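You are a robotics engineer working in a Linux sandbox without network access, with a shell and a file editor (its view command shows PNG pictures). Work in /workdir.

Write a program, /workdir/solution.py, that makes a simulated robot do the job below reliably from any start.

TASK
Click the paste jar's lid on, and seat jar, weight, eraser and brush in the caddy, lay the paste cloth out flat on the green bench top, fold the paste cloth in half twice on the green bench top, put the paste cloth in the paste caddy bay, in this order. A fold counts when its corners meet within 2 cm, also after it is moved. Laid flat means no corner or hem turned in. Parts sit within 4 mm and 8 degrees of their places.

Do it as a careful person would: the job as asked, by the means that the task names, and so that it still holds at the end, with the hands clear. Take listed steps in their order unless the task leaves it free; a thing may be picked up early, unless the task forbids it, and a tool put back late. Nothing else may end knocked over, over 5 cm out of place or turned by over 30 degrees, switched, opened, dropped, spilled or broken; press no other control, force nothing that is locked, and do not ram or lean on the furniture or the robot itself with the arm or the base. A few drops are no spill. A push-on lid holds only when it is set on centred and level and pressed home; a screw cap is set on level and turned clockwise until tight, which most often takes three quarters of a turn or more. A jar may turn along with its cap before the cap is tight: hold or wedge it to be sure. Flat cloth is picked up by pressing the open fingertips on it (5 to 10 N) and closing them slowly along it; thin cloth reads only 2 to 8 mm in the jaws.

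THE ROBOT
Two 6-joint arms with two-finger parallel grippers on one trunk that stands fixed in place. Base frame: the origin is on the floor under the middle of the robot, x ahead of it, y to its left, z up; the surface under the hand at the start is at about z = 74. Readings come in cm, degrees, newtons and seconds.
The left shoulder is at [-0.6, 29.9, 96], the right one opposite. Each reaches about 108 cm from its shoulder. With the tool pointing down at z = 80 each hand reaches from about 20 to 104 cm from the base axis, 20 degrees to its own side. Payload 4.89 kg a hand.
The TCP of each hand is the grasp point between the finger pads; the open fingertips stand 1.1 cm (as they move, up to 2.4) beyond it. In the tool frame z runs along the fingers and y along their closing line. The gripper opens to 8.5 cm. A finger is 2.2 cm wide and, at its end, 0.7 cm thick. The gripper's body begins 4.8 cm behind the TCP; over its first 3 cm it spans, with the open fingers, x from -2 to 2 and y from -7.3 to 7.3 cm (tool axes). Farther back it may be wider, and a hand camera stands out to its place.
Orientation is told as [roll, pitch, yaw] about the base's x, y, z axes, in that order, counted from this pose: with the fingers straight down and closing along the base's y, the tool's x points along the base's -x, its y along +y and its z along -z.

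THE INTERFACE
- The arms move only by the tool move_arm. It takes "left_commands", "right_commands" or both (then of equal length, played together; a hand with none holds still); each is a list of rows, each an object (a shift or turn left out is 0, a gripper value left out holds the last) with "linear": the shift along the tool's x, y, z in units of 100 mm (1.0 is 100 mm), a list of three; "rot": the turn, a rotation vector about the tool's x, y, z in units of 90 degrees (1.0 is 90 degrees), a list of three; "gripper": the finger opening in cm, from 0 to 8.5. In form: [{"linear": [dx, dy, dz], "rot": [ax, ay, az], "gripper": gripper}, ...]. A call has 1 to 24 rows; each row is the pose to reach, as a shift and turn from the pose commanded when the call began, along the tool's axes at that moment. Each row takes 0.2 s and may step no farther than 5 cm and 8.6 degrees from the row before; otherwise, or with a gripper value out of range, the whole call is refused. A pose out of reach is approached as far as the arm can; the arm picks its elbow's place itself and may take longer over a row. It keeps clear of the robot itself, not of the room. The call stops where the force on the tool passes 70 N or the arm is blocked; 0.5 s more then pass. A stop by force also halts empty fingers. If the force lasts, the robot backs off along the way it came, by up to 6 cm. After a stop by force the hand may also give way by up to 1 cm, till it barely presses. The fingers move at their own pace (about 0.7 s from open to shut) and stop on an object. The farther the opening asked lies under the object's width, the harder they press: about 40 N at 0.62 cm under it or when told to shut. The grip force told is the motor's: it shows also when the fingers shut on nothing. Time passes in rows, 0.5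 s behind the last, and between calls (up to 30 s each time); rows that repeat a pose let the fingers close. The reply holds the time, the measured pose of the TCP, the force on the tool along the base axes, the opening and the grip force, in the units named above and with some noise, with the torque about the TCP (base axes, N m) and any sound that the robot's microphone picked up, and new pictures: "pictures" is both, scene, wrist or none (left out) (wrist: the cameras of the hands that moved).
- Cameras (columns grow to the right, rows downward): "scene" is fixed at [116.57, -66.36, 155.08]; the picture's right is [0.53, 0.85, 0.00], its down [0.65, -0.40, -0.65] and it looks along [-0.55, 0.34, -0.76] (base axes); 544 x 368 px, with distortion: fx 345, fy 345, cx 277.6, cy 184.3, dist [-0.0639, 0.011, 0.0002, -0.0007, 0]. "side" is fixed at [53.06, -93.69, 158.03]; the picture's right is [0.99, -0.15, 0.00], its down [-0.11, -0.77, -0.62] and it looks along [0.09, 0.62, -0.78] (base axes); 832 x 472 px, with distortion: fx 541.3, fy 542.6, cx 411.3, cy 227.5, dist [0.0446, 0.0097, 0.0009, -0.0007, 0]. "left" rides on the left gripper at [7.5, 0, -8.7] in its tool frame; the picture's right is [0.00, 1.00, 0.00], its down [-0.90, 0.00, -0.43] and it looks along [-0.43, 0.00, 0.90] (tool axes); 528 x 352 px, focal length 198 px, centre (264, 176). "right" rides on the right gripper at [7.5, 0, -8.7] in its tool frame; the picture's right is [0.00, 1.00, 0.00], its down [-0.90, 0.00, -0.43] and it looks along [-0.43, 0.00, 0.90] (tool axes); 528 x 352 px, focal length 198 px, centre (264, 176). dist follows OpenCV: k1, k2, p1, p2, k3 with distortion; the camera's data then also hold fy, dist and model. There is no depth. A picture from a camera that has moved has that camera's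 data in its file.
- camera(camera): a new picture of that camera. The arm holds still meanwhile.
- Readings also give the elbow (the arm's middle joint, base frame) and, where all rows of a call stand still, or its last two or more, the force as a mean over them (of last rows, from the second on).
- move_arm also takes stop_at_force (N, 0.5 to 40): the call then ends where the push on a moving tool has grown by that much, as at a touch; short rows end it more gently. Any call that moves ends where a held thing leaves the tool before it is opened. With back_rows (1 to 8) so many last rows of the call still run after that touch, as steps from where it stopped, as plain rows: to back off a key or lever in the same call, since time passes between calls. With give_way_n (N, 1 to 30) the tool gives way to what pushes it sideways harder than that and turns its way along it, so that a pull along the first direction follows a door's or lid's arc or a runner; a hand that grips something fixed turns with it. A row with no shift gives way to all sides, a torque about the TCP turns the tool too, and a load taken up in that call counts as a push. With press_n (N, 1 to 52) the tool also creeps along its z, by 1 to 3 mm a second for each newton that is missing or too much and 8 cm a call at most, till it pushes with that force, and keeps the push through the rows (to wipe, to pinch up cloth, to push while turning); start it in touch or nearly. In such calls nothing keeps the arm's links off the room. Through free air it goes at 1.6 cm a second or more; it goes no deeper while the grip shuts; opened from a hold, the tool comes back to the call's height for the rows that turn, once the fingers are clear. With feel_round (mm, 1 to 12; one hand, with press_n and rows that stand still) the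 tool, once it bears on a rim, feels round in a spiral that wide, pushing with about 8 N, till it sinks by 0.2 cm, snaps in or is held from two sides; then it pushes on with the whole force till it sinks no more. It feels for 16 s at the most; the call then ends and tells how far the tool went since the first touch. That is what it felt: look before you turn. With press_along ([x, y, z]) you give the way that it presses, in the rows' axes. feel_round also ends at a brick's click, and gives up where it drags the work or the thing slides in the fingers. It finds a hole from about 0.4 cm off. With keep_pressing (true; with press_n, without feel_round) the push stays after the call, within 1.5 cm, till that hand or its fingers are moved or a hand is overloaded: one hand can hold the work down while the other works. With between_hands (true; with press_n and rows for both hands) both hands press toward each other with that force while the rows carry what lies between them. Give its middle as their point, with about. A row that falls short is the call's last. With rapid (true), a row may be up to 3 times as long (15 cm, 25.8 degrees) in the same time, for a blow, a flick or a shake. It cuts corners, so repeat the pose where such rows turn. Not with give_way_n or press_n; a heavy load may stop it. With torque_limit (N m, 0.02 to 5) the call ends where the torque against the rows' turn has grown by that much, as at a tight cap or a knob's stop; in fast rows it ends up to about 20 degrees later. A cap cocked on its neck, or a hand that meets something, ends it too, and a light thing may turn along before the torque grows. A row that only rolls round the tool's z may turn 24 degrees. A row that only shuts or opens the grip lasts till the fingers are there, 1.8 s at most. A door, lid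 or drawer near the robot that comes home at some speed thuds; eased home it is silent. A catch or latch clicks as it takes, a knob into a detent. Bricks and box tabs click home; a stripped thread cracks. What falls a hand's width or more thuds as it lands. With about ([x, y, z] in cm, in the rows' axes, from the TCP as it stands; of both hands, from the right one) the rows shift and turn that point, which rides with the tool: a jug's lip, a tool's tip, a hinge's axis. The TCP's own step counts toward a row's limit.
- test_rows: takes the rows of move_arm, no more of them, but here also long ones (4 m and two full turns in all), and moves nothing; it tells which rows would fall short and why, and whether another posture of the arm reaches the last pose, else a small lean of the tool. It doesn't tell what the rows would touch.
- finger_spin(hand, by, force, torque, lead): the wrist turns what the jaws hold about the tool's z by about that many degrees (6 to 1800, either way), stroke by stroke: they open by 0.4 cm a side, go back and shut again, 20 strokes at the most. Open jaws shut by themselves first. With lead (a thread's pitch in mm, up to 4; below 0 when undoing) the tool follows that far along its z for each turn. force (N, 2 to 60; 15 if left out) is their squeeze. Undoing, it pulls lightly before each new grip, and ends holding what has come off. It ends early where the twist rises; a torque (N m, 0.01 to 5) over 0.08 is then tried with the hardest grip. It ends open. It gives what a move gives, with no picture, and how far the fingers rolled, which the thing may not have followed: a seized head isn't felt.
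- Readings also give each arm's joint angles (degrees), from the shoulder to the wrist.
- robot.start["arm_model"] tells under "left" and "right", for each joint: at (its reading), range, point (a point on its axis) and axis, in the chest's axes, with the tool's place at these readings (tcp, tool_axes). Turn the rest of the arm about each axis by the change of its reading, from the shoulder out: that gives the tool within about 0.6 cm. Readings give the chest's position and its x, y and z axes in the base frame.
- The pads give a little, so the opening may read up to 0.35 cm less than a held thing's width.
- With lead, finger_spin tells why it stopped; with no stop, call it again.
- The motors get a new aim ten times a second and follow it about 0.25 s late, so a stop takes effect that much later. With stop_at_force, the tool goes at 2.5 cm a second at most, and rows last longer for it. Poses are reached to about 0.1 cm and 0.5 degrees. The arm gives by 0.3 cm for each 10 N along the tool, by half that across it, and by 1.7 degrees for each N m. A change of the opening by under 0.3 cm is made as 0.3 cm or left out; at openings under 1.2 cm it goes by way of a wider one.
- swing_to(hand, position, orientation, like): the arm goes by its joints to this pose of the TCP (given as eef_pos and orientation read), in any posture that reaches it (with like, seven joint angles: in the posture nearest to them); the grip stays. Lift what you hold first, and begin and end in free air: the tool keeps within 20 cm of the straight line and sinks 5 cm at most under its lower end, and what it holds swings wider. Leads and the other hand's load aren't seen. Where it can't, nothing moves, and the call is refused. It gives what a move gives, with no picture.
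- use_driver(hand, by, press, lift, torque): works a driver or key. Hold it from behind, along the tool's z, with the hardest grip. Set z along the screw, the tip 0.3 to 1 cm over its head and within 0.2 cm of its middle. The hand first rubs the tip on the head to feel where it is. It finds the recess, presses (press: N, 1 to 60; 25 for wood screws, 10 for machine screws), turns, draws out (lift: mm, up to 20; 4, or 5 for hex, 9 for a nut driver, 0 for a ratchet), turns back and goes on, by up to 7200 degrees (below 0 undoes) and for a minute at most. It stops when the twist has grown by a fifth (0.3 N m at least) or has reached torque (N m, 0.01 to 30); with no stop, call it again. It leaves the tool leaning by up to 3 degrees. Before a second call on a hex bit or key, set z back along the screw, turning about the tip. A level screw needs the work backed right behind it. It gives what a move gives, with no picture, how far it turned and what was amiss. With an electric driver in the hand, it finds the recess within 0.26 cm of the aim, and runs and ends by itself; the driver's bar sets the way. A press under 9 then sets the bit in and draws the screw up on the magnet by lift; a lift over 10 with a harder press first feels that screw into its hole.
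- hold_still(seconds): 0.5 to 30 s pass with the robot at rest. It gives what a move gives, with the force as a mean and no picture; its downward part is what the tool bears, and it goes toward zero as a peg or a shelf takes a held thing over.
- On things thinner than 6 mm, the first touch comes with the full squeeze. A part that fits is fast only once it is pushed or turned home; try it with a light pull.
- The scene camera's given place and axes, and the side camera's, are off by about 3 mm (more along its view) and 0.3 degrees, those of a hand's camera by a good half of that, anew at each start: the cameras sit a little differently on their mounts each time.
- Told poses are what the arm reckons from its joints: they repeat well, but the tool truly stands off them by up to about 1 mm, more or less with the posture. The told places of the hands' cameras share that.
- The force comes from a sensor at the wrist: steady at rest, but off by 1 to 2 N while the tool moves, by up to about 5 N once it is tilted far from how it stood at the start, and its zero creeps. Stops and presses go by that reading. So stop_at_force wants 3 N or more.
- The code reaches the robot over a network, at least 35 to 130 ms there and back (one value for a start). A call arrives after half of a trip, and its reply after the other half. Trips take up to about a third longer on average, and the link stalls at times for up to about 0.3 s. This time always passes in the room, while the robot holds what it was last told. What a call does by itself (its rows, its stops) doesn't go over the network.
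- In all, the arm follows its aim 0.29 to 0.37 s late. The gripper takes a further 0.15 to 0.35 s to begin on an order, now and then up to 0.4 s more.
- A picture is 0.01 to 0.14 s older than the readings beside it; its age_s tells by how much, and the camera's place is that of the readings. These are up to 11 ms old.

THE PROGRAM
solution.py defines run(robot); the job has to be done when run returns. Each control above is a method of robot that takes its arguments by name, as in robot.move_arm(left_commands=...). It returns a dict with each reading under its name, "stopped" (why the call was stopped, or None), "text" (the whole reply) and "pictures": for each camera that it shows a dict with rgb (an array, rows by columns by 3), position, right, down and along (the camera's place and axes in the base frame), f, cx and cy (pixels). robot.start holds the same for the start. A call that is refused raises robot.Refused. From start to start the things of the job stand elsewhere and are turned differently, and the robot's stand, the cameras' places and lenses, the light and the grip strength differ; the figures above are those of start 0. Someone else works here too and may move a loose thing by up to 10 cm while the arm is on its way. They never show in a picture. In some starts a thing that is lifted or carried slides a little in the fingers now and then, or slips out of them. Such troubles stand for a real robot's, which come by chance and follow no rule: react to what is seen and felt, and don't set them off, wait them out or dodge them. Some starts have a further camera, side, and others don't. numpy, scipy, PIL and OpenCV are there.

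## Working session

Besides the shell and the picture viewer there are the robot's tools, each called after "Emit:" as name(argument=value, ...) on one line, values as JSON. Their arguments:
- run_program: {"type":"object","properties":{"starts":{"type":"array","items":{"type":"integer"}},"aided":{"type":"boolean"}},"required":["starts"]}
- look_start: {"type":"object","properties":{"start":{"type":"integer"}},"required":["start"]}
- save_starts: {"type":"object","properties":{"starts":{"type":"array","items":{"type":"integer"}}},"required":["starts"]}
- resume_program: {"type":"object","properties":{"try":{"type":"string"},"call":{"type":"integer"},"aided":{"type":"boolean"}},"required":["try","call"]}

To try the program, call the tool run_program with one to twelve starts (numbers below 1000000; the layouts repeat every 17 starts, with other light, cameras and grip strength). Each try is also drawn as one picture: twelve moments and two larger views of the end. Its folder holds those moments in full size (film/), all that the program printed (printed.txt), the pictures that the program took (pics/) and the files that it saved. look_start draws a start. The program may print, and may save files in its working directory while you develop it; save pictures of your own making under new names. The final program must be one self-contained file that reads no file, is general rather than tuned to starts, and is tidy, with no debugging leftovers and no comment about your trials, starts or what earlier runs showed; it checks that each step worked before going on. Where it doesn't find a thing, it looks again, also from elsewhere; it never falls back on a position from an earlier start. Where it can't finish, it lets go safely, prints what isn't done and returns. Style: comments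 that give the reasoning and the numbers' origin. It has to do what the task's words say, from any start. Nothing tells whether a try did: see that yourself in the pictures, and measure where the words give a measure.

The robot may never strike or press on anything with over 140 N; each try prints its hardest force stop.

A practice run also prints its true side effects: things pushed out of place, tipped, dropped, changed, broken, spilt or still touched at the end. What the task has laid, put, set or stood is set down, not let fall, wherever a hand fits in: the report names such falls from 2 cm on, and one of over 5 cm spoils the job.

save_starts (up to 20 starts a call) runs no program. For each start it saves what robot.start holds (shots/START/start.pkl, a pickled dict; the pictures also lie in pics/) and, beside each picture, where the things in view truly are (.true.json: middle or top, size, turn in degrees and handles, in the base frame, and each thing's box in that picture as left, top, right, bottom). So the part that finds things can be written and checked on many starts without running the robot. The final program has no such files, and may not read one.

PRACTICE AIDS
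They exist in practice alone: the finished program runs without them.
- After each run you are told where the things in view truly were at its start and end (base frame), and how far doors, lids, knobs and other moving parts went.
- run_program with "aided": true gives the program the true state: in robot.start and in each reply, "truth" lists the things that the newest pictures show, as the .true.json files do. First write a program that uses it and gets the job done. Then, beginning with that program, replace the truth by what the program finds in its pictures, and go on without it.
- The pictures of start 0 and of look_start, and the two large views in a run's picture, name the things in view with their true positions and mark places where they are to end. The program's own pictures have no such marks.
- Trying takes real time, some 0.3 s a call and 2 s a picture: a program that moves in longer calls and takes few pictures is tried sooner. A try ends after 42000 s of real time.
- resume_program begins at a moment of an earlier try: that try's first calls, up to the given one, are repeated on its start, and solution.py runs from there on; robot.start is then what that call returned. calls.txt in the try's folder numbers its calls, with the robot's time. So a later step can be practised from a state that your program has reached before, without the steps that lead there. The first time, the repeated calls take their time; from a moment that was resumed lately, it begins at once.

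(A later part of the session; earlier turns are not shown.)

```bash
cd /workdir; wc -l dev/src/*.py; ls runs | tail -5
```

```text
   72 dev/src/a_geom.py
  258 dev/src/b_rig.py
  142 dev/src/c_fit.py
  124 dev/src/c_view.py
  318 dev/src/d_parts.py
  199 dev/src/d_things.py
  541 dev/src/e_cloth.py
  100 dev/src/f_run.py
   55 dev/src/x_dev.py
 1809 total
033_start439
033_start440
033_start441
033_start442
033_start443
```

```bash
cd /workdir; cat dev/src/a_geom.py dev/src/b_rig.py
```

```text
import itertools
from contextlib import suppress
from dataclasses import dataclass, replace
from typing import Callable

import cv2
import numpy as np
from scipy import ndimage
from scipy.optimize import least_squares
from scipy.spatial.transform import Rotation
from scipy.stats import siegelslopes

# ---------------------------------------------------------------- geometry

DOWN = np.diag([-1.0, 1.0, -1.0])   # tool axes at orientation [0, 0, 0], from the interface


def wrap(a, period=360):
    return (a + period / 2) % period - period / 2


def bearing(v):
    return float(np.degrees(np.arctan2(v[1], v[0])))


def unit(a):
    return np.array([np.cos(np.radians(a)), np.sin(np.radians(a))])


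def norm(v):
    return float(np.linalg.norm(v))


def at(xy, z):
    return np.array([xy[0], xy[1], z], float)


def spin(a):
    return Rotation.from_euler("z", a, degrees=True).as_matrix()


def turned(xy, a):
    return np.asarray(xy, float) @ spin(a)[:2, :2].T


def tool(yaw, lean=(0.0, 0.0)):
    """Tool axes. The jaws close along yaw + 90 and the camera sits at yaw + 180; lean is a
    level vector, in degrees, that tells where the fingers point off the vertical."""
    tip = Rotation.from_rotvec([lean[1], -lean[0], 0.0], degrees=True).as_matrix()
    return tip @ spin(yaw) @ DOWN


def yaw_and_lean(axes):
    z = axes[:, 2]
    off = norm(z[:2])
    lean = z[:2] / max(off, 1e-9) * np.degrees(np.arctan2(off, -z[2]))
    upright = (tool(0, lean) @ DOWN).T @ axes
    return bearing(-upright[:, 0]), lean


def tip_length(opening):
    """How far the fingertips stand beyond the TCP: the jaws swing on links (felt on the bench)."""
    return float(np.interp(opening, [0, 3, 5, 7, 8.5], [2.4, 2.35, 2.15, 1.7, 1.1]))


def slanted(tip, aim, roll, slant=60):
    """The pose with shut fingertips at tip, pointing along the bearing aim. At a roll of 90 or
    -90 the jaws close in an upright plane, and at 60 degrees one finger gets under a hem."""
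    axes = tool(aim + roll, slant * unit(aim))
    return tip - tip_length(0) * axes[:, 2], axes




# ---------------------------------------------------------------- the arms

OTHER = {"left": "right", "right": "left"}


class Trouble(Exception):
    """A step that could not be done; the message says which."""


class Rig:
    """The robot, commanded by absolute poses (TCP, tool axes) in a frame of the caller's choice."""

    # Lengths from robot.start["arm_model"]: TCP to wrist, the wrist's two offsets, and the
    # 81.7 cm of upper arm plus forearm, less a margin that keeps the elbow from locking.
    HAND, SIDE_OFFSET, WRIST_OFFSET, SPAN = 24.2, 13.4, 10.0, 80.3
    # The caddy stands at the bench's window end, and the window's handles stand out at the
    # height of a wrist. 16 cm left of the bay, a joint 12 cm thick is still 5 cm short of them.
    WINDOW = 16

    def __init__(self, robot):
        self.robot = robot
        self.last = dict(robot.start)
        self.origin, self.axes = np.zeros(3), np.eye(3)
        self.camera_errors = {}
        self.snapped = False

    def reframe(self, origin, turn):
        """Shifts and turns the frame that all poses and pictures are told in."""
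        self.origin, self.axes = self.origin + self.axes @ at(origin, 0), self.axes @ spin(turn)

    def local(self, point):
        return (np.asarray(point, float) - self.origin) @ self.axes

    def shoulder(self, hand):
        in_chest = np.array(self.robot.start["arm_model"][hand]["point"][0])
        return self.local(self.robot.start["chest position"] + in_chest @ self.robot.start["chest axes"])

    def pose(self, hand):
        turn = Rotation.from_euler("xyz", self.last[hand + "_orientation"], degrees=True)
        return self.local(self.last[hand + "_eef_pos"]), self.axes.T @ turn.as_matrix() @ DOWN

    def width(self, hand):
        return self.last[hand + "_grip_width"]

    def load(self, hand):
        """Force (N) and torque (N cm) on the tool."""
        return np.array([self.last[hand + "_contact_force"], 100 * np.array(self.last[hand + "_torque"])]) @ self.axes

    def call(self, control, **arguments):
        try:
            reply = getattr(self.robot, control)(**arguments)
        except self.robot.Refused as refusal:
            raise Trouble(f"a move was refused ({refusal})") from refusal
        self.last.update(reply)
        self.snapped |= "snap" in reply["text"]
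        return reply

    # -- reach

    def heading(self, hand, point, axes=DOWN):
        """Bearing of the arm's plane, which passes the wrist on the outer side."""
        wrist = point - self.HAND * axes[:, 2] - self.shoulder(hand)
        aside = np.degrees(np.arcsin(min(1.0, self.SIDE_OFFSET / norm(wrist[:2]))))
        return bearing(wrist) + (aside if hand == "left" else -aside)

    def wrist(self, hand, point, axes):
        """The three wrist joints, from the hand toward the forearm."""
        left = at(unit(self.heading(hand, point, axes) + 90), 0)
        link = np.cross(axes[:, 2], left)
        last = point - self.HAND * axes[:, 2]
        middle = last - self.WRIST_OFFSET * link / norm(link)
        return last, middle, middle + self.SIDE_OFFSET * left * (1 if hand == "left" else -1)

    def stretch(self, hand, point, axes):
        """The distance that upper arm and forearm must span for this pose."""
        return norm(self.wrist(hand, point, axes)[2] - self.shoulder(hand))

    def window_excess(self, hand, point, axes):
        return max(0, max(joint[1] for joint in self.wrist(hand, point, axes)) - self.WINDOW)

    def roll(self, hand, point, axes):
        """The last joint's angle; it stops at 175 degrees either way."""
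        return wrap(yaw_and_lean(axes)[0] - self.heading(hand, point, axes))

    def nearer(self, place):
        return min(OTHER, key=lambda hand: norm(self.shoulder(hand)[:2] - place[:2]))

    def gap(self, poses):
        """The least distance between the middle lines of the two hands and wrists."""
        lines = []
        for hand, (point, axes) in poses.items():
            joints = [point + axes @ [4, 0, -8.7], point - 4.8 * axes[:, 2], *self.wrist(hand, point, axes)]
            lines.append(np.concatenate([np.linspace(a, b, 8) for a, b in zip(joints, joints[1:])]))
        return np.linalg.norm(lines[0][:, None] - lines[1], axis=-1).min()

    def outward(self, hand, point):
        return bearing(np.asarray(point)[:2] - self.shoulder(hand)[:2])

    def level_jaws(self, hand, tip, yaw, opening):
        """A pose with the fingertips at tip. It leans for reach only about the closing line, so
        that both tips stay equally low. 1.1 cm is half a finger's width."""
        way = unit(yaw) * np.sign(unit(yaw) @ unit(self.outward(hand, tip)))
        for size in range(0, 46, 2):
            axes = tool(yaw, size * way)
            point = tip - tip_length(opening) * axes[:, 2] + [0, 0, 1.1 * abs(axes[2, 0])]
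            if self.stretch(hand, point, axes) < self.SPAN:
                break
        return point, axes

    def reaching(self, hand, target, yaw, lean=(0, 0), offset=(0, 0, 0)):
        """The pose that brings the point offset of the tool to target. It leans further where
        the arm would run out of reach or come near the window."""
        lean = np.array(lean, float)
        for _ in range(25):
            axes = tool(yaw, lean)
            point = target - axes @ offset
            if self.stretch(hand, point, axes) > self.SPAN:
                lean += 2 * unit(self.outward(hand, target))
            elif self.window_excess(hand, point, axes):
                lean += [0, 2]
            else:
                break
        return point, axes

    def facing(self, hand, point, line):
        """Of the two yaws along this line, the one with the camera on the robot's side."""
        ahead = self.heading(hand, at(point, 80))
        return ahead + wrap(line - ahead, 180)

    # -- motion

    def _yaw_change(self, hand, start, end):
        """The way round that doesn't pass the last joint's stop."""
        return self.roll(hand, *end) - self.roll(hand, *start) + wrap(self.heading(hand, *end) - self.heading(hand, *start))

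    def _leg(self, hand, start, end, count):
        """Poses from start to end. A turn on the way may swing the wrist out of reach, though
        both ends are within it; the way is then bent toward the shoulder."""
        (yaw, lean), (_, end_lean) = yaw_and_lean(start[1]), yaw_and_lean(end[1])
        swing = self._yaw_change(hand, start, end)
        beyond = max(0.7, self.stretch(hand, *start) - self.SPAN, self.stretch(hand, *end) - self.SPAN)
        return [self.within_reach(hand, start[0] + s * (end[0] - start[0]), tool(yaw + s * swing, lean + s * (end_lean - lean)), beyond)
                for s in np.arange(1, count) / count] + [end]

    def _sample(self, paths, step, turn):
        """Cuts the hands' ways into equally many poses, about step and turn apart at the most."""
        poses = {hand: [self.pose(hand)] for hand in paths}
        for goals in zip(*paths.values()):
            legs, count = {}, 1
            for hand, (point, axes) in zip(paths, goals):
                start = poses[hand][-1]
                legs[hand] = start, (np.asarray(point, float), start[1] if axes is None else axes)
                tip = norm(yaw_and_lean(legs[hand][1][1])[1] - yaw_and_lean(start[1])[1])
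                way = [start[0]] + [point for point, _ in self._leg(hand, *legs[hand], 8)]
                far = 8 * np.linalg.norm(np.diff(way, axis=0), axis=1).max()
                count = max(count, int(np.ceil(max(far / step, (abs(self._yaw_change(hand, *legs[hand])) + tip) / turn))))
            for hand in paths:
                poses[hand] += self._leg(hand, *legs[hand], count)
        return {hand: way[1:] for hand, way in poses.items()}

    def _rows(self, hand, poses, grip=None):
        here, frame = self.pose(hand)
        return [{"linear": ((point - here) @ frame / 10).tolist(),
                 "rot": (Rotation.from_matrix(frame.T @ axes).as_rotvec(degrees=True) / 90).tolist(),
                 **({} if grip is None else {"gripper": float(grip)})} for point, axes in poses]

    def can(self, paths):
        """Whether the robot finds these paths within its joints' range and clear of itself."""
        rows = {hand + "_commands": self._rows(hand, poses) for hand, poses in self._sample(paths, 100, 50).items()}
        verdict = self.robot.test_rows(**rows)["text"]
        self.why = verdict  #D
        return "fall short" not in verdict

    def move(self, paths, step=4.2, turn=7.5, grip=None, **options):
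        """Moves each hand of paths through its list of (point, axes or None to keep them). A call
        ends after a quarter turn, as rotation vectors beyond that make steps seem longer."""
        poses = self._sample(paths, step, turn)
        while all(poses.values()):
            rows = {hand: self._rows(hand, way[:24], grip) for hand, way in poses.items()}
            count = min(next((k for k, row in enumerate(own) if norm(row["rot"]) > 1), 24) for own in rows.values())
            reply = self.call("move_arm", **{hand + "_commands": own[:count] for hand, own in rows.items()}, **options)
            if reply["stopped"]:
                if "stop_at_force" in options:
                    break
                raise Trouble(reply["stopped"].split(";")[0])
            for hand, way in poses.items():
                if "short by" in reply["text"] and norm(self.pose(hand)[0] - way[:count][-1][0]) > 1:
                    raise Trouble(f"the {hand} hand could not get where it was needed")
                del way[:count]
        return reply

    def go(self, hand, *path, **options):
        return self.move({hand: path}, **options)

    def shift(self, hand, by, **options):
        return self.go(hand, (self.pose(hand)[0] + by, None), **options)

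    def grip(self, hands, opening, **options):
        """Two rows that stand still, so that the fingers arrive."""
        for hand in [hands] if isinstance(hands, str) else hands:
            options[hand + "_commands"] = [{"gripper": float(opening)}] * 2
        return self.call("move_arm", **options)

    def press(self, hand, force, rows=3, grip=None, **options):
        """Presses straight down, however the tool leans."""
        options[hand + "_commands"] = [{} if grip is None else {"gripper": grip}] * rows
        return self.call("move_arm", press_n=force, press_along=(-self.pose(hand)[1][2]).tolist(), **options)

    def travel(self, hand, point, axes, clear, **options):
        """Goes up to the height clear, across, and down to the pose."""
        here, now = self.pose(hand)
        path = [self.within_reach(hand, at(here, clear), now)] if here[2] < clear - 0.5 else []
        if point[2] < clear - 0.5:
            path.append(self.within_reach(hand, at(point, clear), axes))
        return self.go(hand, *path, (point, axes), **options)

    def within_reach(self, hand, point, axes, beyond=0):
        """The pose, drawn toward the shoulder as far as need be."""
        point = np.array(point, float)
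        while self.stretch(hand, point, axes) > self.SPAN + beyond:
            point[:2] -= 0.1 * unit(self.outward(hand, point))
        return point, axes

    def rise(self, hands, by, **options):
        """Up, and back toward the shoulder where the arm would run out of reach."""
        return self.move({hand: [self.within_reach(hand, self.pose(hand)[0] + [0, 0, by], self.pose(hand)[1])]
                          for hand in ([hands] if isinstance(hands, str) else hands)}, **options)

    def park(self, hand):
        """Drawn back and 26 cm up, 25 degrees to the hand's own side of the work."""
        away = self.outward(hand, (12, -50)) + (25 if hand == "left" else -25)
        point = at(self.shoulder(hand)[:2] + 40 * unit(away), 100)
        if norm(point - self.pose(hand)[0]) > 2:
            self.travel(hand, point, tool(self.heading(hand, point)), 92)

    # -- pictures

    def look(self, hand, target, distance, axes=None, grip=8.5):
        """A picture with the target in the middle of what the fingers leave clear. That is 0.15
        off the tool's z as seen from the camera, which the interface has at [7.5, 0, -8.7]."""
        yaw, lean = (self.outward(hand, target), (0, 0)) if axes is None else yaw_and_lean(axes)
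        point, axes = self.reaching(hand, target, yaw, lean, [7.5 - 0.15 * distance, 0, distance - 8.7])
        self.travel(hand, point, axes, 87, grip=grip)
        return self.picture(hand)

    def picture(self, camera):
        """The exposure lags behind a move, so a picture with burnt-out parts is taken once more."""
        shot = dict(self.call("camera", camera=camera)["pictures"][camera])
        if np.mean(shot["rgb"].min(-1) > 215) > 0.03:
            shot = dict(self.call("camera", camera=camera)["pictures"][camera])
        shot["position"] = self.local(shot["position"])
        for axis in ("right", "down", "along"):
            shot[axis] = np.asarray(shot[axis]) @ self.axes
        return remounted(shot, self.camera_errors.get(camera, np.zeros(6)))
```

```bash
cd /workdir; cat dev/src/e_cloth.py | head -290
```

```text
# ---------------------------------------------------------------- the cloth

SIDE = 25.0         # the cloth's edge, measured
OVERHANG = 1.8      # enough for the pads; from about 2.2 cm on a hem droops
PATIENCE = 3000     # seconds after which the cloth is given up: five times what the job needs
MARGIN = 1.5        # from a corner to the middle of the 2.2 cm wide finger
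TUG = 0.15          # how far, on balance, the fingers take a hem along as they are drawn out
THICKER_THAN = {1: 0.215, 2: 0.305, 3: 0.35}    # in the jaws, one to four layers read 0.16, 0.24, 0.32, 0.4
ROLLS = {"right": 90, "left": -90}      # these put each hand's camera on its outer side


def straight_side(outline, outward, within=30, rounded=0.7):
    """The ends, anticlockwise, of the longest straight side that faces about this bearing. Its
    corners may be rounded off by so much."""
    def rim(facing, depth=0.7):
        out = outline @ unit(facing)
        return outline[out > out.max() - depth]

    facing = max(np.arange(outward - within, outward + within + 0.1), key=lambda a: len(rim(a)) - np.std(rim(a) @ unit(a)))
    out, along = turned(rim(facing), -facing).T
    ends = np.percentile(rim(facing, rounded) @ unit(facing + 90), [0, 100])
    return turned(np.stack([np.polyval(np.polyfit(along, out, 1), ends), ends], -1), facing)


def length(side):
    return norm(side[1] - side[0])


def centre_of(outline):
    moments = cv2.moments(np.float32(outline))
    return np.array([moments["m10"], moments["m01"]]) / moments["m00"]


def best_side(outline):
    """The side to hang a cloth from: a long one, as it is likely to be a hem, but none longer than
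    a hem can be. One of the full length is best, as nothing can be turned in at its ends. A
    quarter turn to bring it to the front counts as much as 2 cm less length."""
    def merit(side):
        long, turn = length(side), wrap(bearing(side[1] - side[0]) + 90)
        return min(long, SIDE - 1) + 2 * (long > SIDE - 0.7) - 15 * (long > SIDE + 2) - abs(turn) / 45

    return max((straight_side(outline, facing, 22) for facing in range(0, 360, 45)), key=merit)


def lacking(outline):
    """How far the outline stays, at the worst, inside the flat cloth's square that fits it best."""
    points = np.float32(outline)
    centre, _, angle = cv2.minAreaRect(points)
    corners = [centre + turned([SIDE / 2, SIDE / 2], angle + a) for a in range(0, 360, 90)]
    rim = [a + s * (b - a) for a, b in zip(corners, np.roll(corners, 1, 0)) for s in np.arange(0, 1, 0.1)]
    return -min(cv2.pointPolygonTest(points, tuple(p), True) for p in rim)


def extent(outline):
    """The shorter and the longer side of the smallest oblong around an outline."""
    return np.sort(cv2.minAreaRect(np.float32(outline))[1])


def at_edge(y, aim):
    """Where the fingertips go to take an overhang at y: the pads' nearer corner just short of
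    the bench, their middle at the cloth's height."""
    return at([-1.1 * abs(unit(aim)[1]), y + unit(aim)[1]], BENCH + 0.3)


class ClothWork:
    """Flattening, folding and stowing. A hem is slid out over the bench's front edge and taken
    with one finger under it and one on top: unlike a pinch, that leaves no ridge and keeps the
    layers as they lie."""

    def __init__(self, rig, hand, caddy):
        self.rig, self.caddy = rig, caddy
        self.hand = hand                # for all that needs only one
        self.y = caddy[1] - 20.7 - 2 - SIDE / 2     # the work's middle: the spread cloth clears the caddy by 2 cm
        self.tray = self.tray_home = None
        self.place = np.array([caddy[0], self.y])   # where the cloth is expected
        self.aims, self.tips = {}, {}   # of the hands that hold a hem, as they took it
        self.widest = self.idle = 0     # the share of the cloth that came open, and the tries since

    # -- seeing

    def outline(self, around, distance=36, height=0.2, boxed=False):
        """The cloth's outline, from a picture taken over it and mapped at the height of its rim.
        It is sought along the bench if it isn't where it is expected."""
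        self.rig.park(OTHER[self.hand])
        for place in np.array([around, (14, -35), (32, -35), (14, -65), (14, -5), (32, -5)], float):
            for _ in range(3):
                shot = self.rig.look(self.hand, at(place, BENCH), distance, tool(0))
                plan = Plan(shot, (max(-6, place[0] - 24), place[1] - 30), place + [20, 30], BENCH + height)
                mask = cloth_mask(plan, boxed)
                if mask.sum() < 50 * plan.scale ** 2:
                    break
                outline = plan.outline(mask)
                middle = (outline.min(0) + outline.max(0)) / 2
                if norm(middle - place) < 6:
                    return outline
                place = middle.clip((5, -80), (45, 5))
        raise Trouble("the cloth was not found")

    def lower_corner(self, hand):
        """The corner of the lying half as seen past the fingers that hold the other half, and
        whether it is clear of their slanting outline in the picture. Blur takes 0.15 cm off it."""
        outward = np.array([-1, 1 if hand == "left" else -1])
        expected = np.array([4.5, self.y + outward[1] * SIDE / 2])
        shot = self.rig.picture(hand)
        plan = Plan(shot, expected - [6, 7], expected + [8, 7], BENCH + 0.2)
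        mask = cloth_mask(plan)
        if not mask.any():
            return expected * np.nan, False
        outline = plan.outline(mask)
        corner = outline[np.argmax(outline @ outward)] + 0.15 * outward
        column, row = project(shot, at(corner, BENCH + 0.2))
        return corner, row < 186 + 0.62 * abs(column - shot["cx"])

    # -- the tray

    def shift_tray(self, to_x, cloth):
        """Takes the tray by its front wall, as far from the cloth as can be, and slides it."""
        rig, hand = self.rig, self.hand
        spots = [self.tray[:2] + turned([-9.85, y], self.tray[3]) for y in (7.5, 0, -7.5)]
        spot = max(spots, key=lambda spot: min(5, -cv2.pointPolygonTest(np.float32(cloth), tuple(spot), True)))
        shift = np.array([to_x - self.tray[0], 0, 0])
        ahead = np.maximum(shift, 0)    # the lean has to do for the far end of the way
        point, axes = rig.level_jaws(hand, at(spot, BENCH + 2.6) + ahead, rig.facing(hand, spot, self.tray[3] + 90), 2.5)
        rig.travel(hand, point - ahead, axes, 84, grip=2.5)
        rig.shift(hand, [0, 0, -1.7], step=1, stop_at_force=6)
        rig.grip(hand, 0)
        rig.st(hand,'tray')  #D
        if 0.1 < rig.width(hand) < 0.8:
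            rig.shift(hand, shift, step=2)
        rig.grip(hand, 2.5)
        rig.rise(hand, 7)

    def measure_tray(self, near):
        for distance, yaw in ((36, 0), (30, 40), (30, -40)):
            shot = self.rig.look(self.hand, at(near, BENCH), distance, tool(yaw))
            pose, share = fit(shot, TRAY, np.array([*near[:2], BENCH, 0]), 8, 12, rows=1000)
            self.rig.err('tray',pose,share)  #D
            if share > 0.35:
                self.tray = pose
                return
        raise Trouble("the tray was not found")

    def move_tray(self, to_x, cloth):
        for _ in range(4):
            if abs(self.tray[0] - to_x) < 1:
                return
            self.shift_tray(to_x, cloth)
            self.measure_tray([(self.tray[0] + to_x) / 2, self.tray[1]])
        raise Trouble("the tray does not move")

    def make_room(self):
        """The spread cloth needs 28.5 cm from the edge, so the tray is pushed back for the while."""
        self.rig.tag='tray'  #D
        cloth = self.outline(self.place, 36, 0.6, boxed=True)
        self.measure_tray(self.place if self.tray is None else self.tray)
        if self.tray_home is None:
            self.tray_home = self.tray
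        self.move_tray(39.7, cloth)
        self.place = self.tray[:2]

    def return_tray(self):
        if self.tray_home is not None:
            self.rig.park(OTHER[self.hand])
            self.measure_tray(self.tray)
            self.move_tray(self.tray_home[0], self.caddy[None, :2])

    # -- opening the heap

    def pinches(self, outline):
        """Places and closing lines for a pinch, the best first: 4 cm in from what looks like a
        corner, else in the heap's middle. The jaws must not come down on or astride a wall."""
        walls = np.concatenate([placed(TRAY, self.tray), placed(BAY_WALL, self.caddy)])[:, :2]
        corners = sorted(corners_of(outline), key=lambda corner: corner[0] + 0.02 * corner[1][0])
        options = [(point + 4 * unit(diagonal - 18), diagonal - 18) for _, point, diagonal in corners]
        options += [(centre_of(outline), line_of) for line_of in (90, 45, 0)]
        return [(place, line_of) for place, line_of in options if place[0] > 3 and self.pincher(place, line_of) and
                (np.abs(turned(walls - place, -line_of)) - [3.3, 1.2]).max(1).min() > 0]

    def pincher(self, place, line_of):
        """The hand, yaw and pose that suit a pinch best, if any can also do the drag after it."""
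        rig, options = self.rig, []
        for hand in OTHER:
            for yaw in (line_of + 90, line_of - 90):
                pose = rig.level_jaws(hand, at(place, BENCH + 3), yaw, 5)
                hung = rig.reaching(hand, at([-7, self.y], 112), yaw - line_of - 40)
                rolls = abs(rig.roll(hand, *pose)), abs(rig.roll(hand, *hung))
                lean = norm(yaw_and_lean(pose[1])[1])
                if max(rolls) < 168 and rig.stretch(hand, *pose) < rig.SPAN:
                    options.append((lean + 0.03 * sum(rolls), (hand, yaw, pose)))
        return min(options, key=lambda option: option[0], default=(0, None))[1]

    def pinch(self, hand, pose):
        """Presses the tips, 5 cm apart, on the cloth and shuts them. Tells whether they hold."""
        rig = self.rig
        rig.park(OTHER[hand])
        rig.travel(hand, *pose, 85, grip=5)
        rig.shift(hand, [0, 0, -3.5], step=1, stop_at_force=4)
        rig.press(hand, 8, 2, grip=0)
        rig.rise(hand, 3)
        rig.st(hand,'pinch')  #D
        if rig.width(hand) < 0.1:
            rig.grip(hand, 5)
            return False
        return True

    def drag(self, outline, choice):
        """Hangs the cloth from a corner, out beyond the edge, and draws it up over the edge, which
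        combs it open. It hangs 40 degrees askew so that one hem after the other is drawn straight."""
        rig, pinches = self.rig, self.pinches(outline)
        if not pinches:
            raise Trouble("there is no place to pinch the cloth")
        place, line_of = pinches[choice % len(pinches)]
        hand, yaw, pose = self.pincher(place, line_of)
        if not self.pinch(hand, pose):
            return False
        askew, y = yaw - line_of - 40, self.y - 1
        rig.go(hand, rig.reaching(hand, at(place, 95), yaw), rig.reaching(hand, at(place - [6, 0], 112), yaw),
               rig.reaching(hand, at([-7, y], 112), askew))
        rig.go(hand, *[rig.reaching(hand, at([x, y], BENCH + up), askew) for x, up in ((-7, 5), (2, 4), (24, 3.8))], step=3)
        rig.grip(hand, 3)
        rig.rise(hand, 5)
        return True

    # -- sliding

    def slide(self, place, line_of, to, turn=0):
        """Presses the open fingertips on the cloth, along a line through place, and leads it. The
        wrist gives way at first, so that both tips bear though the cloth is thicker under one. It
        follows their turn by 95 percent. In a wide turn it swings out over the edge, to keep its
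        far corners off what stands behind."""
        rig, hand, turn = self.rig, self.hand, turn / 0.95
        via = (place + to) / 2
        via[0] -= np.clip(via[0] - 5.5, 0, 7 * unit(turn)[1] ** 4)
        yaw = rig.facing(hand, place, line_of + 90 + turn / 2) - turn / 2
        rig.travel(hand, at(place, BENCH + 4), tool(yaw), BENCH + 9, grip=8.5)
        rig.shift(hand, [0, 0, -3.8], step=1, stop_at_force=3.5)
        rig.press(hand, 14, 8, give_way_n=1)
        point, axes = rig.pose(hand)
        log('  level',(point-at(place,BENCH)).round(2),yaw_and_lean(axes)[1].round(1),'turn',round(turn))  #D
        rig.go(hand, (point + at(via - place, 0), spin(turn / 2) @ axes), (point + at(to - place, 0), spin(turn) @ axes),
               step=1.2, turn=4, press_n=6)
        with suppress(Trouble):     # the robot may take the lifting off for the loss of a held thing
            rig.rise(hand, 3)
        rig.rise(hand, BENCH + 7.3 - rig.pose(hand)[0][2])

    def bring_out(self, outline, side, y, askew=0, rough=False, overhang=OVERHANG):
        """Slides a side out over the edge, and returns the outline and the side as they then lie.
        Turned askew, only one end stands out. A drooping hem looks shorter from above than it is,
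        so the last slide always starts from on the bench, where the hem can be measured. A rough
        side may never lie true; in the end it will do if enough of it overhangs."""
        whole = length(side)
        for slides in range(7):
            middle, along = side.mean(0), bearing(side[1] - side[0])
            turn = wrap(askew - 90 - along)
            ready = side[:, 0].min() > 0.2 and abs(turn) < 20
            # The fingers press a little this side of the centre: cloth buckles where it is pushed.
            lever = np.maximum(0.8 * turned(centre_of(outline) - middle, -along), [-99, 4])
            target = [(-overhang if ready else 1.5) + length(side) / 2 * abs(unit(askew)[1]), y]
            to, part = target + turned(lever, along + turn), np.clip(turn, -100, 100)
            self.slide(middle + turned(lever, along), along, to, part)
            self.rig.tag='out'  #D
            outline = self.outline(to, 28 if askew else 36)
            side = straight_side(outline, along - 90 + part, 20, 2)
            self.rig.cl('out %s %s'%(ready,side.round(1).tolist()))  #D
            if length(side) < 0.7 * whole:
                break
            ends = side[:, 0] if askew == 0 else side[:, 0].min()
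            out = outline[outline[:, 0] < -1, 1]
            if ready and (np.abs(ends + overhang).max() < 0.7 or rough and slides > 2 and out.size and np.ptp(out) > 16):
                return outline, side
        raise Trouble("the cloth does not slide as it should")

    # -- holding a hem

    def ahead(self):
        """The way in to a hem. Both hands take the same, so that the arms come no nearer."""
        return unit(np.mean(list(self.aims.values())))

    def bite(self, ys, rolls):
        """Shuts each hand on the overhang at its y. Empty jaws read 0."""
        rig, paths = self.rig, {}
        self.tips = {hand: at_edge(y, self.aims[hand]) for hand, y in ys.items()}
        for hand, tip in self.tips.items():
            point, axes = slanted(tip, self.aims[hand], rolls[hand])
            paths[hand] = [(point - at(4 * self.ahead(), 0), axes), (point, axes)]
            rig.travel(hand, point + at(-4 * self.ahead(), 10), axes, BENCH + 12, grip=6)
        rig.move(paths, step=2)
        rig.grip(ys, 0)
        log('bite',[(h[0],self.aims[h],rig.load(h)[0].round().tolist(),rig.width(h)) for h in ys])  #D
        if min(rig.width(hand) for hand in ys) < 0.1:
```

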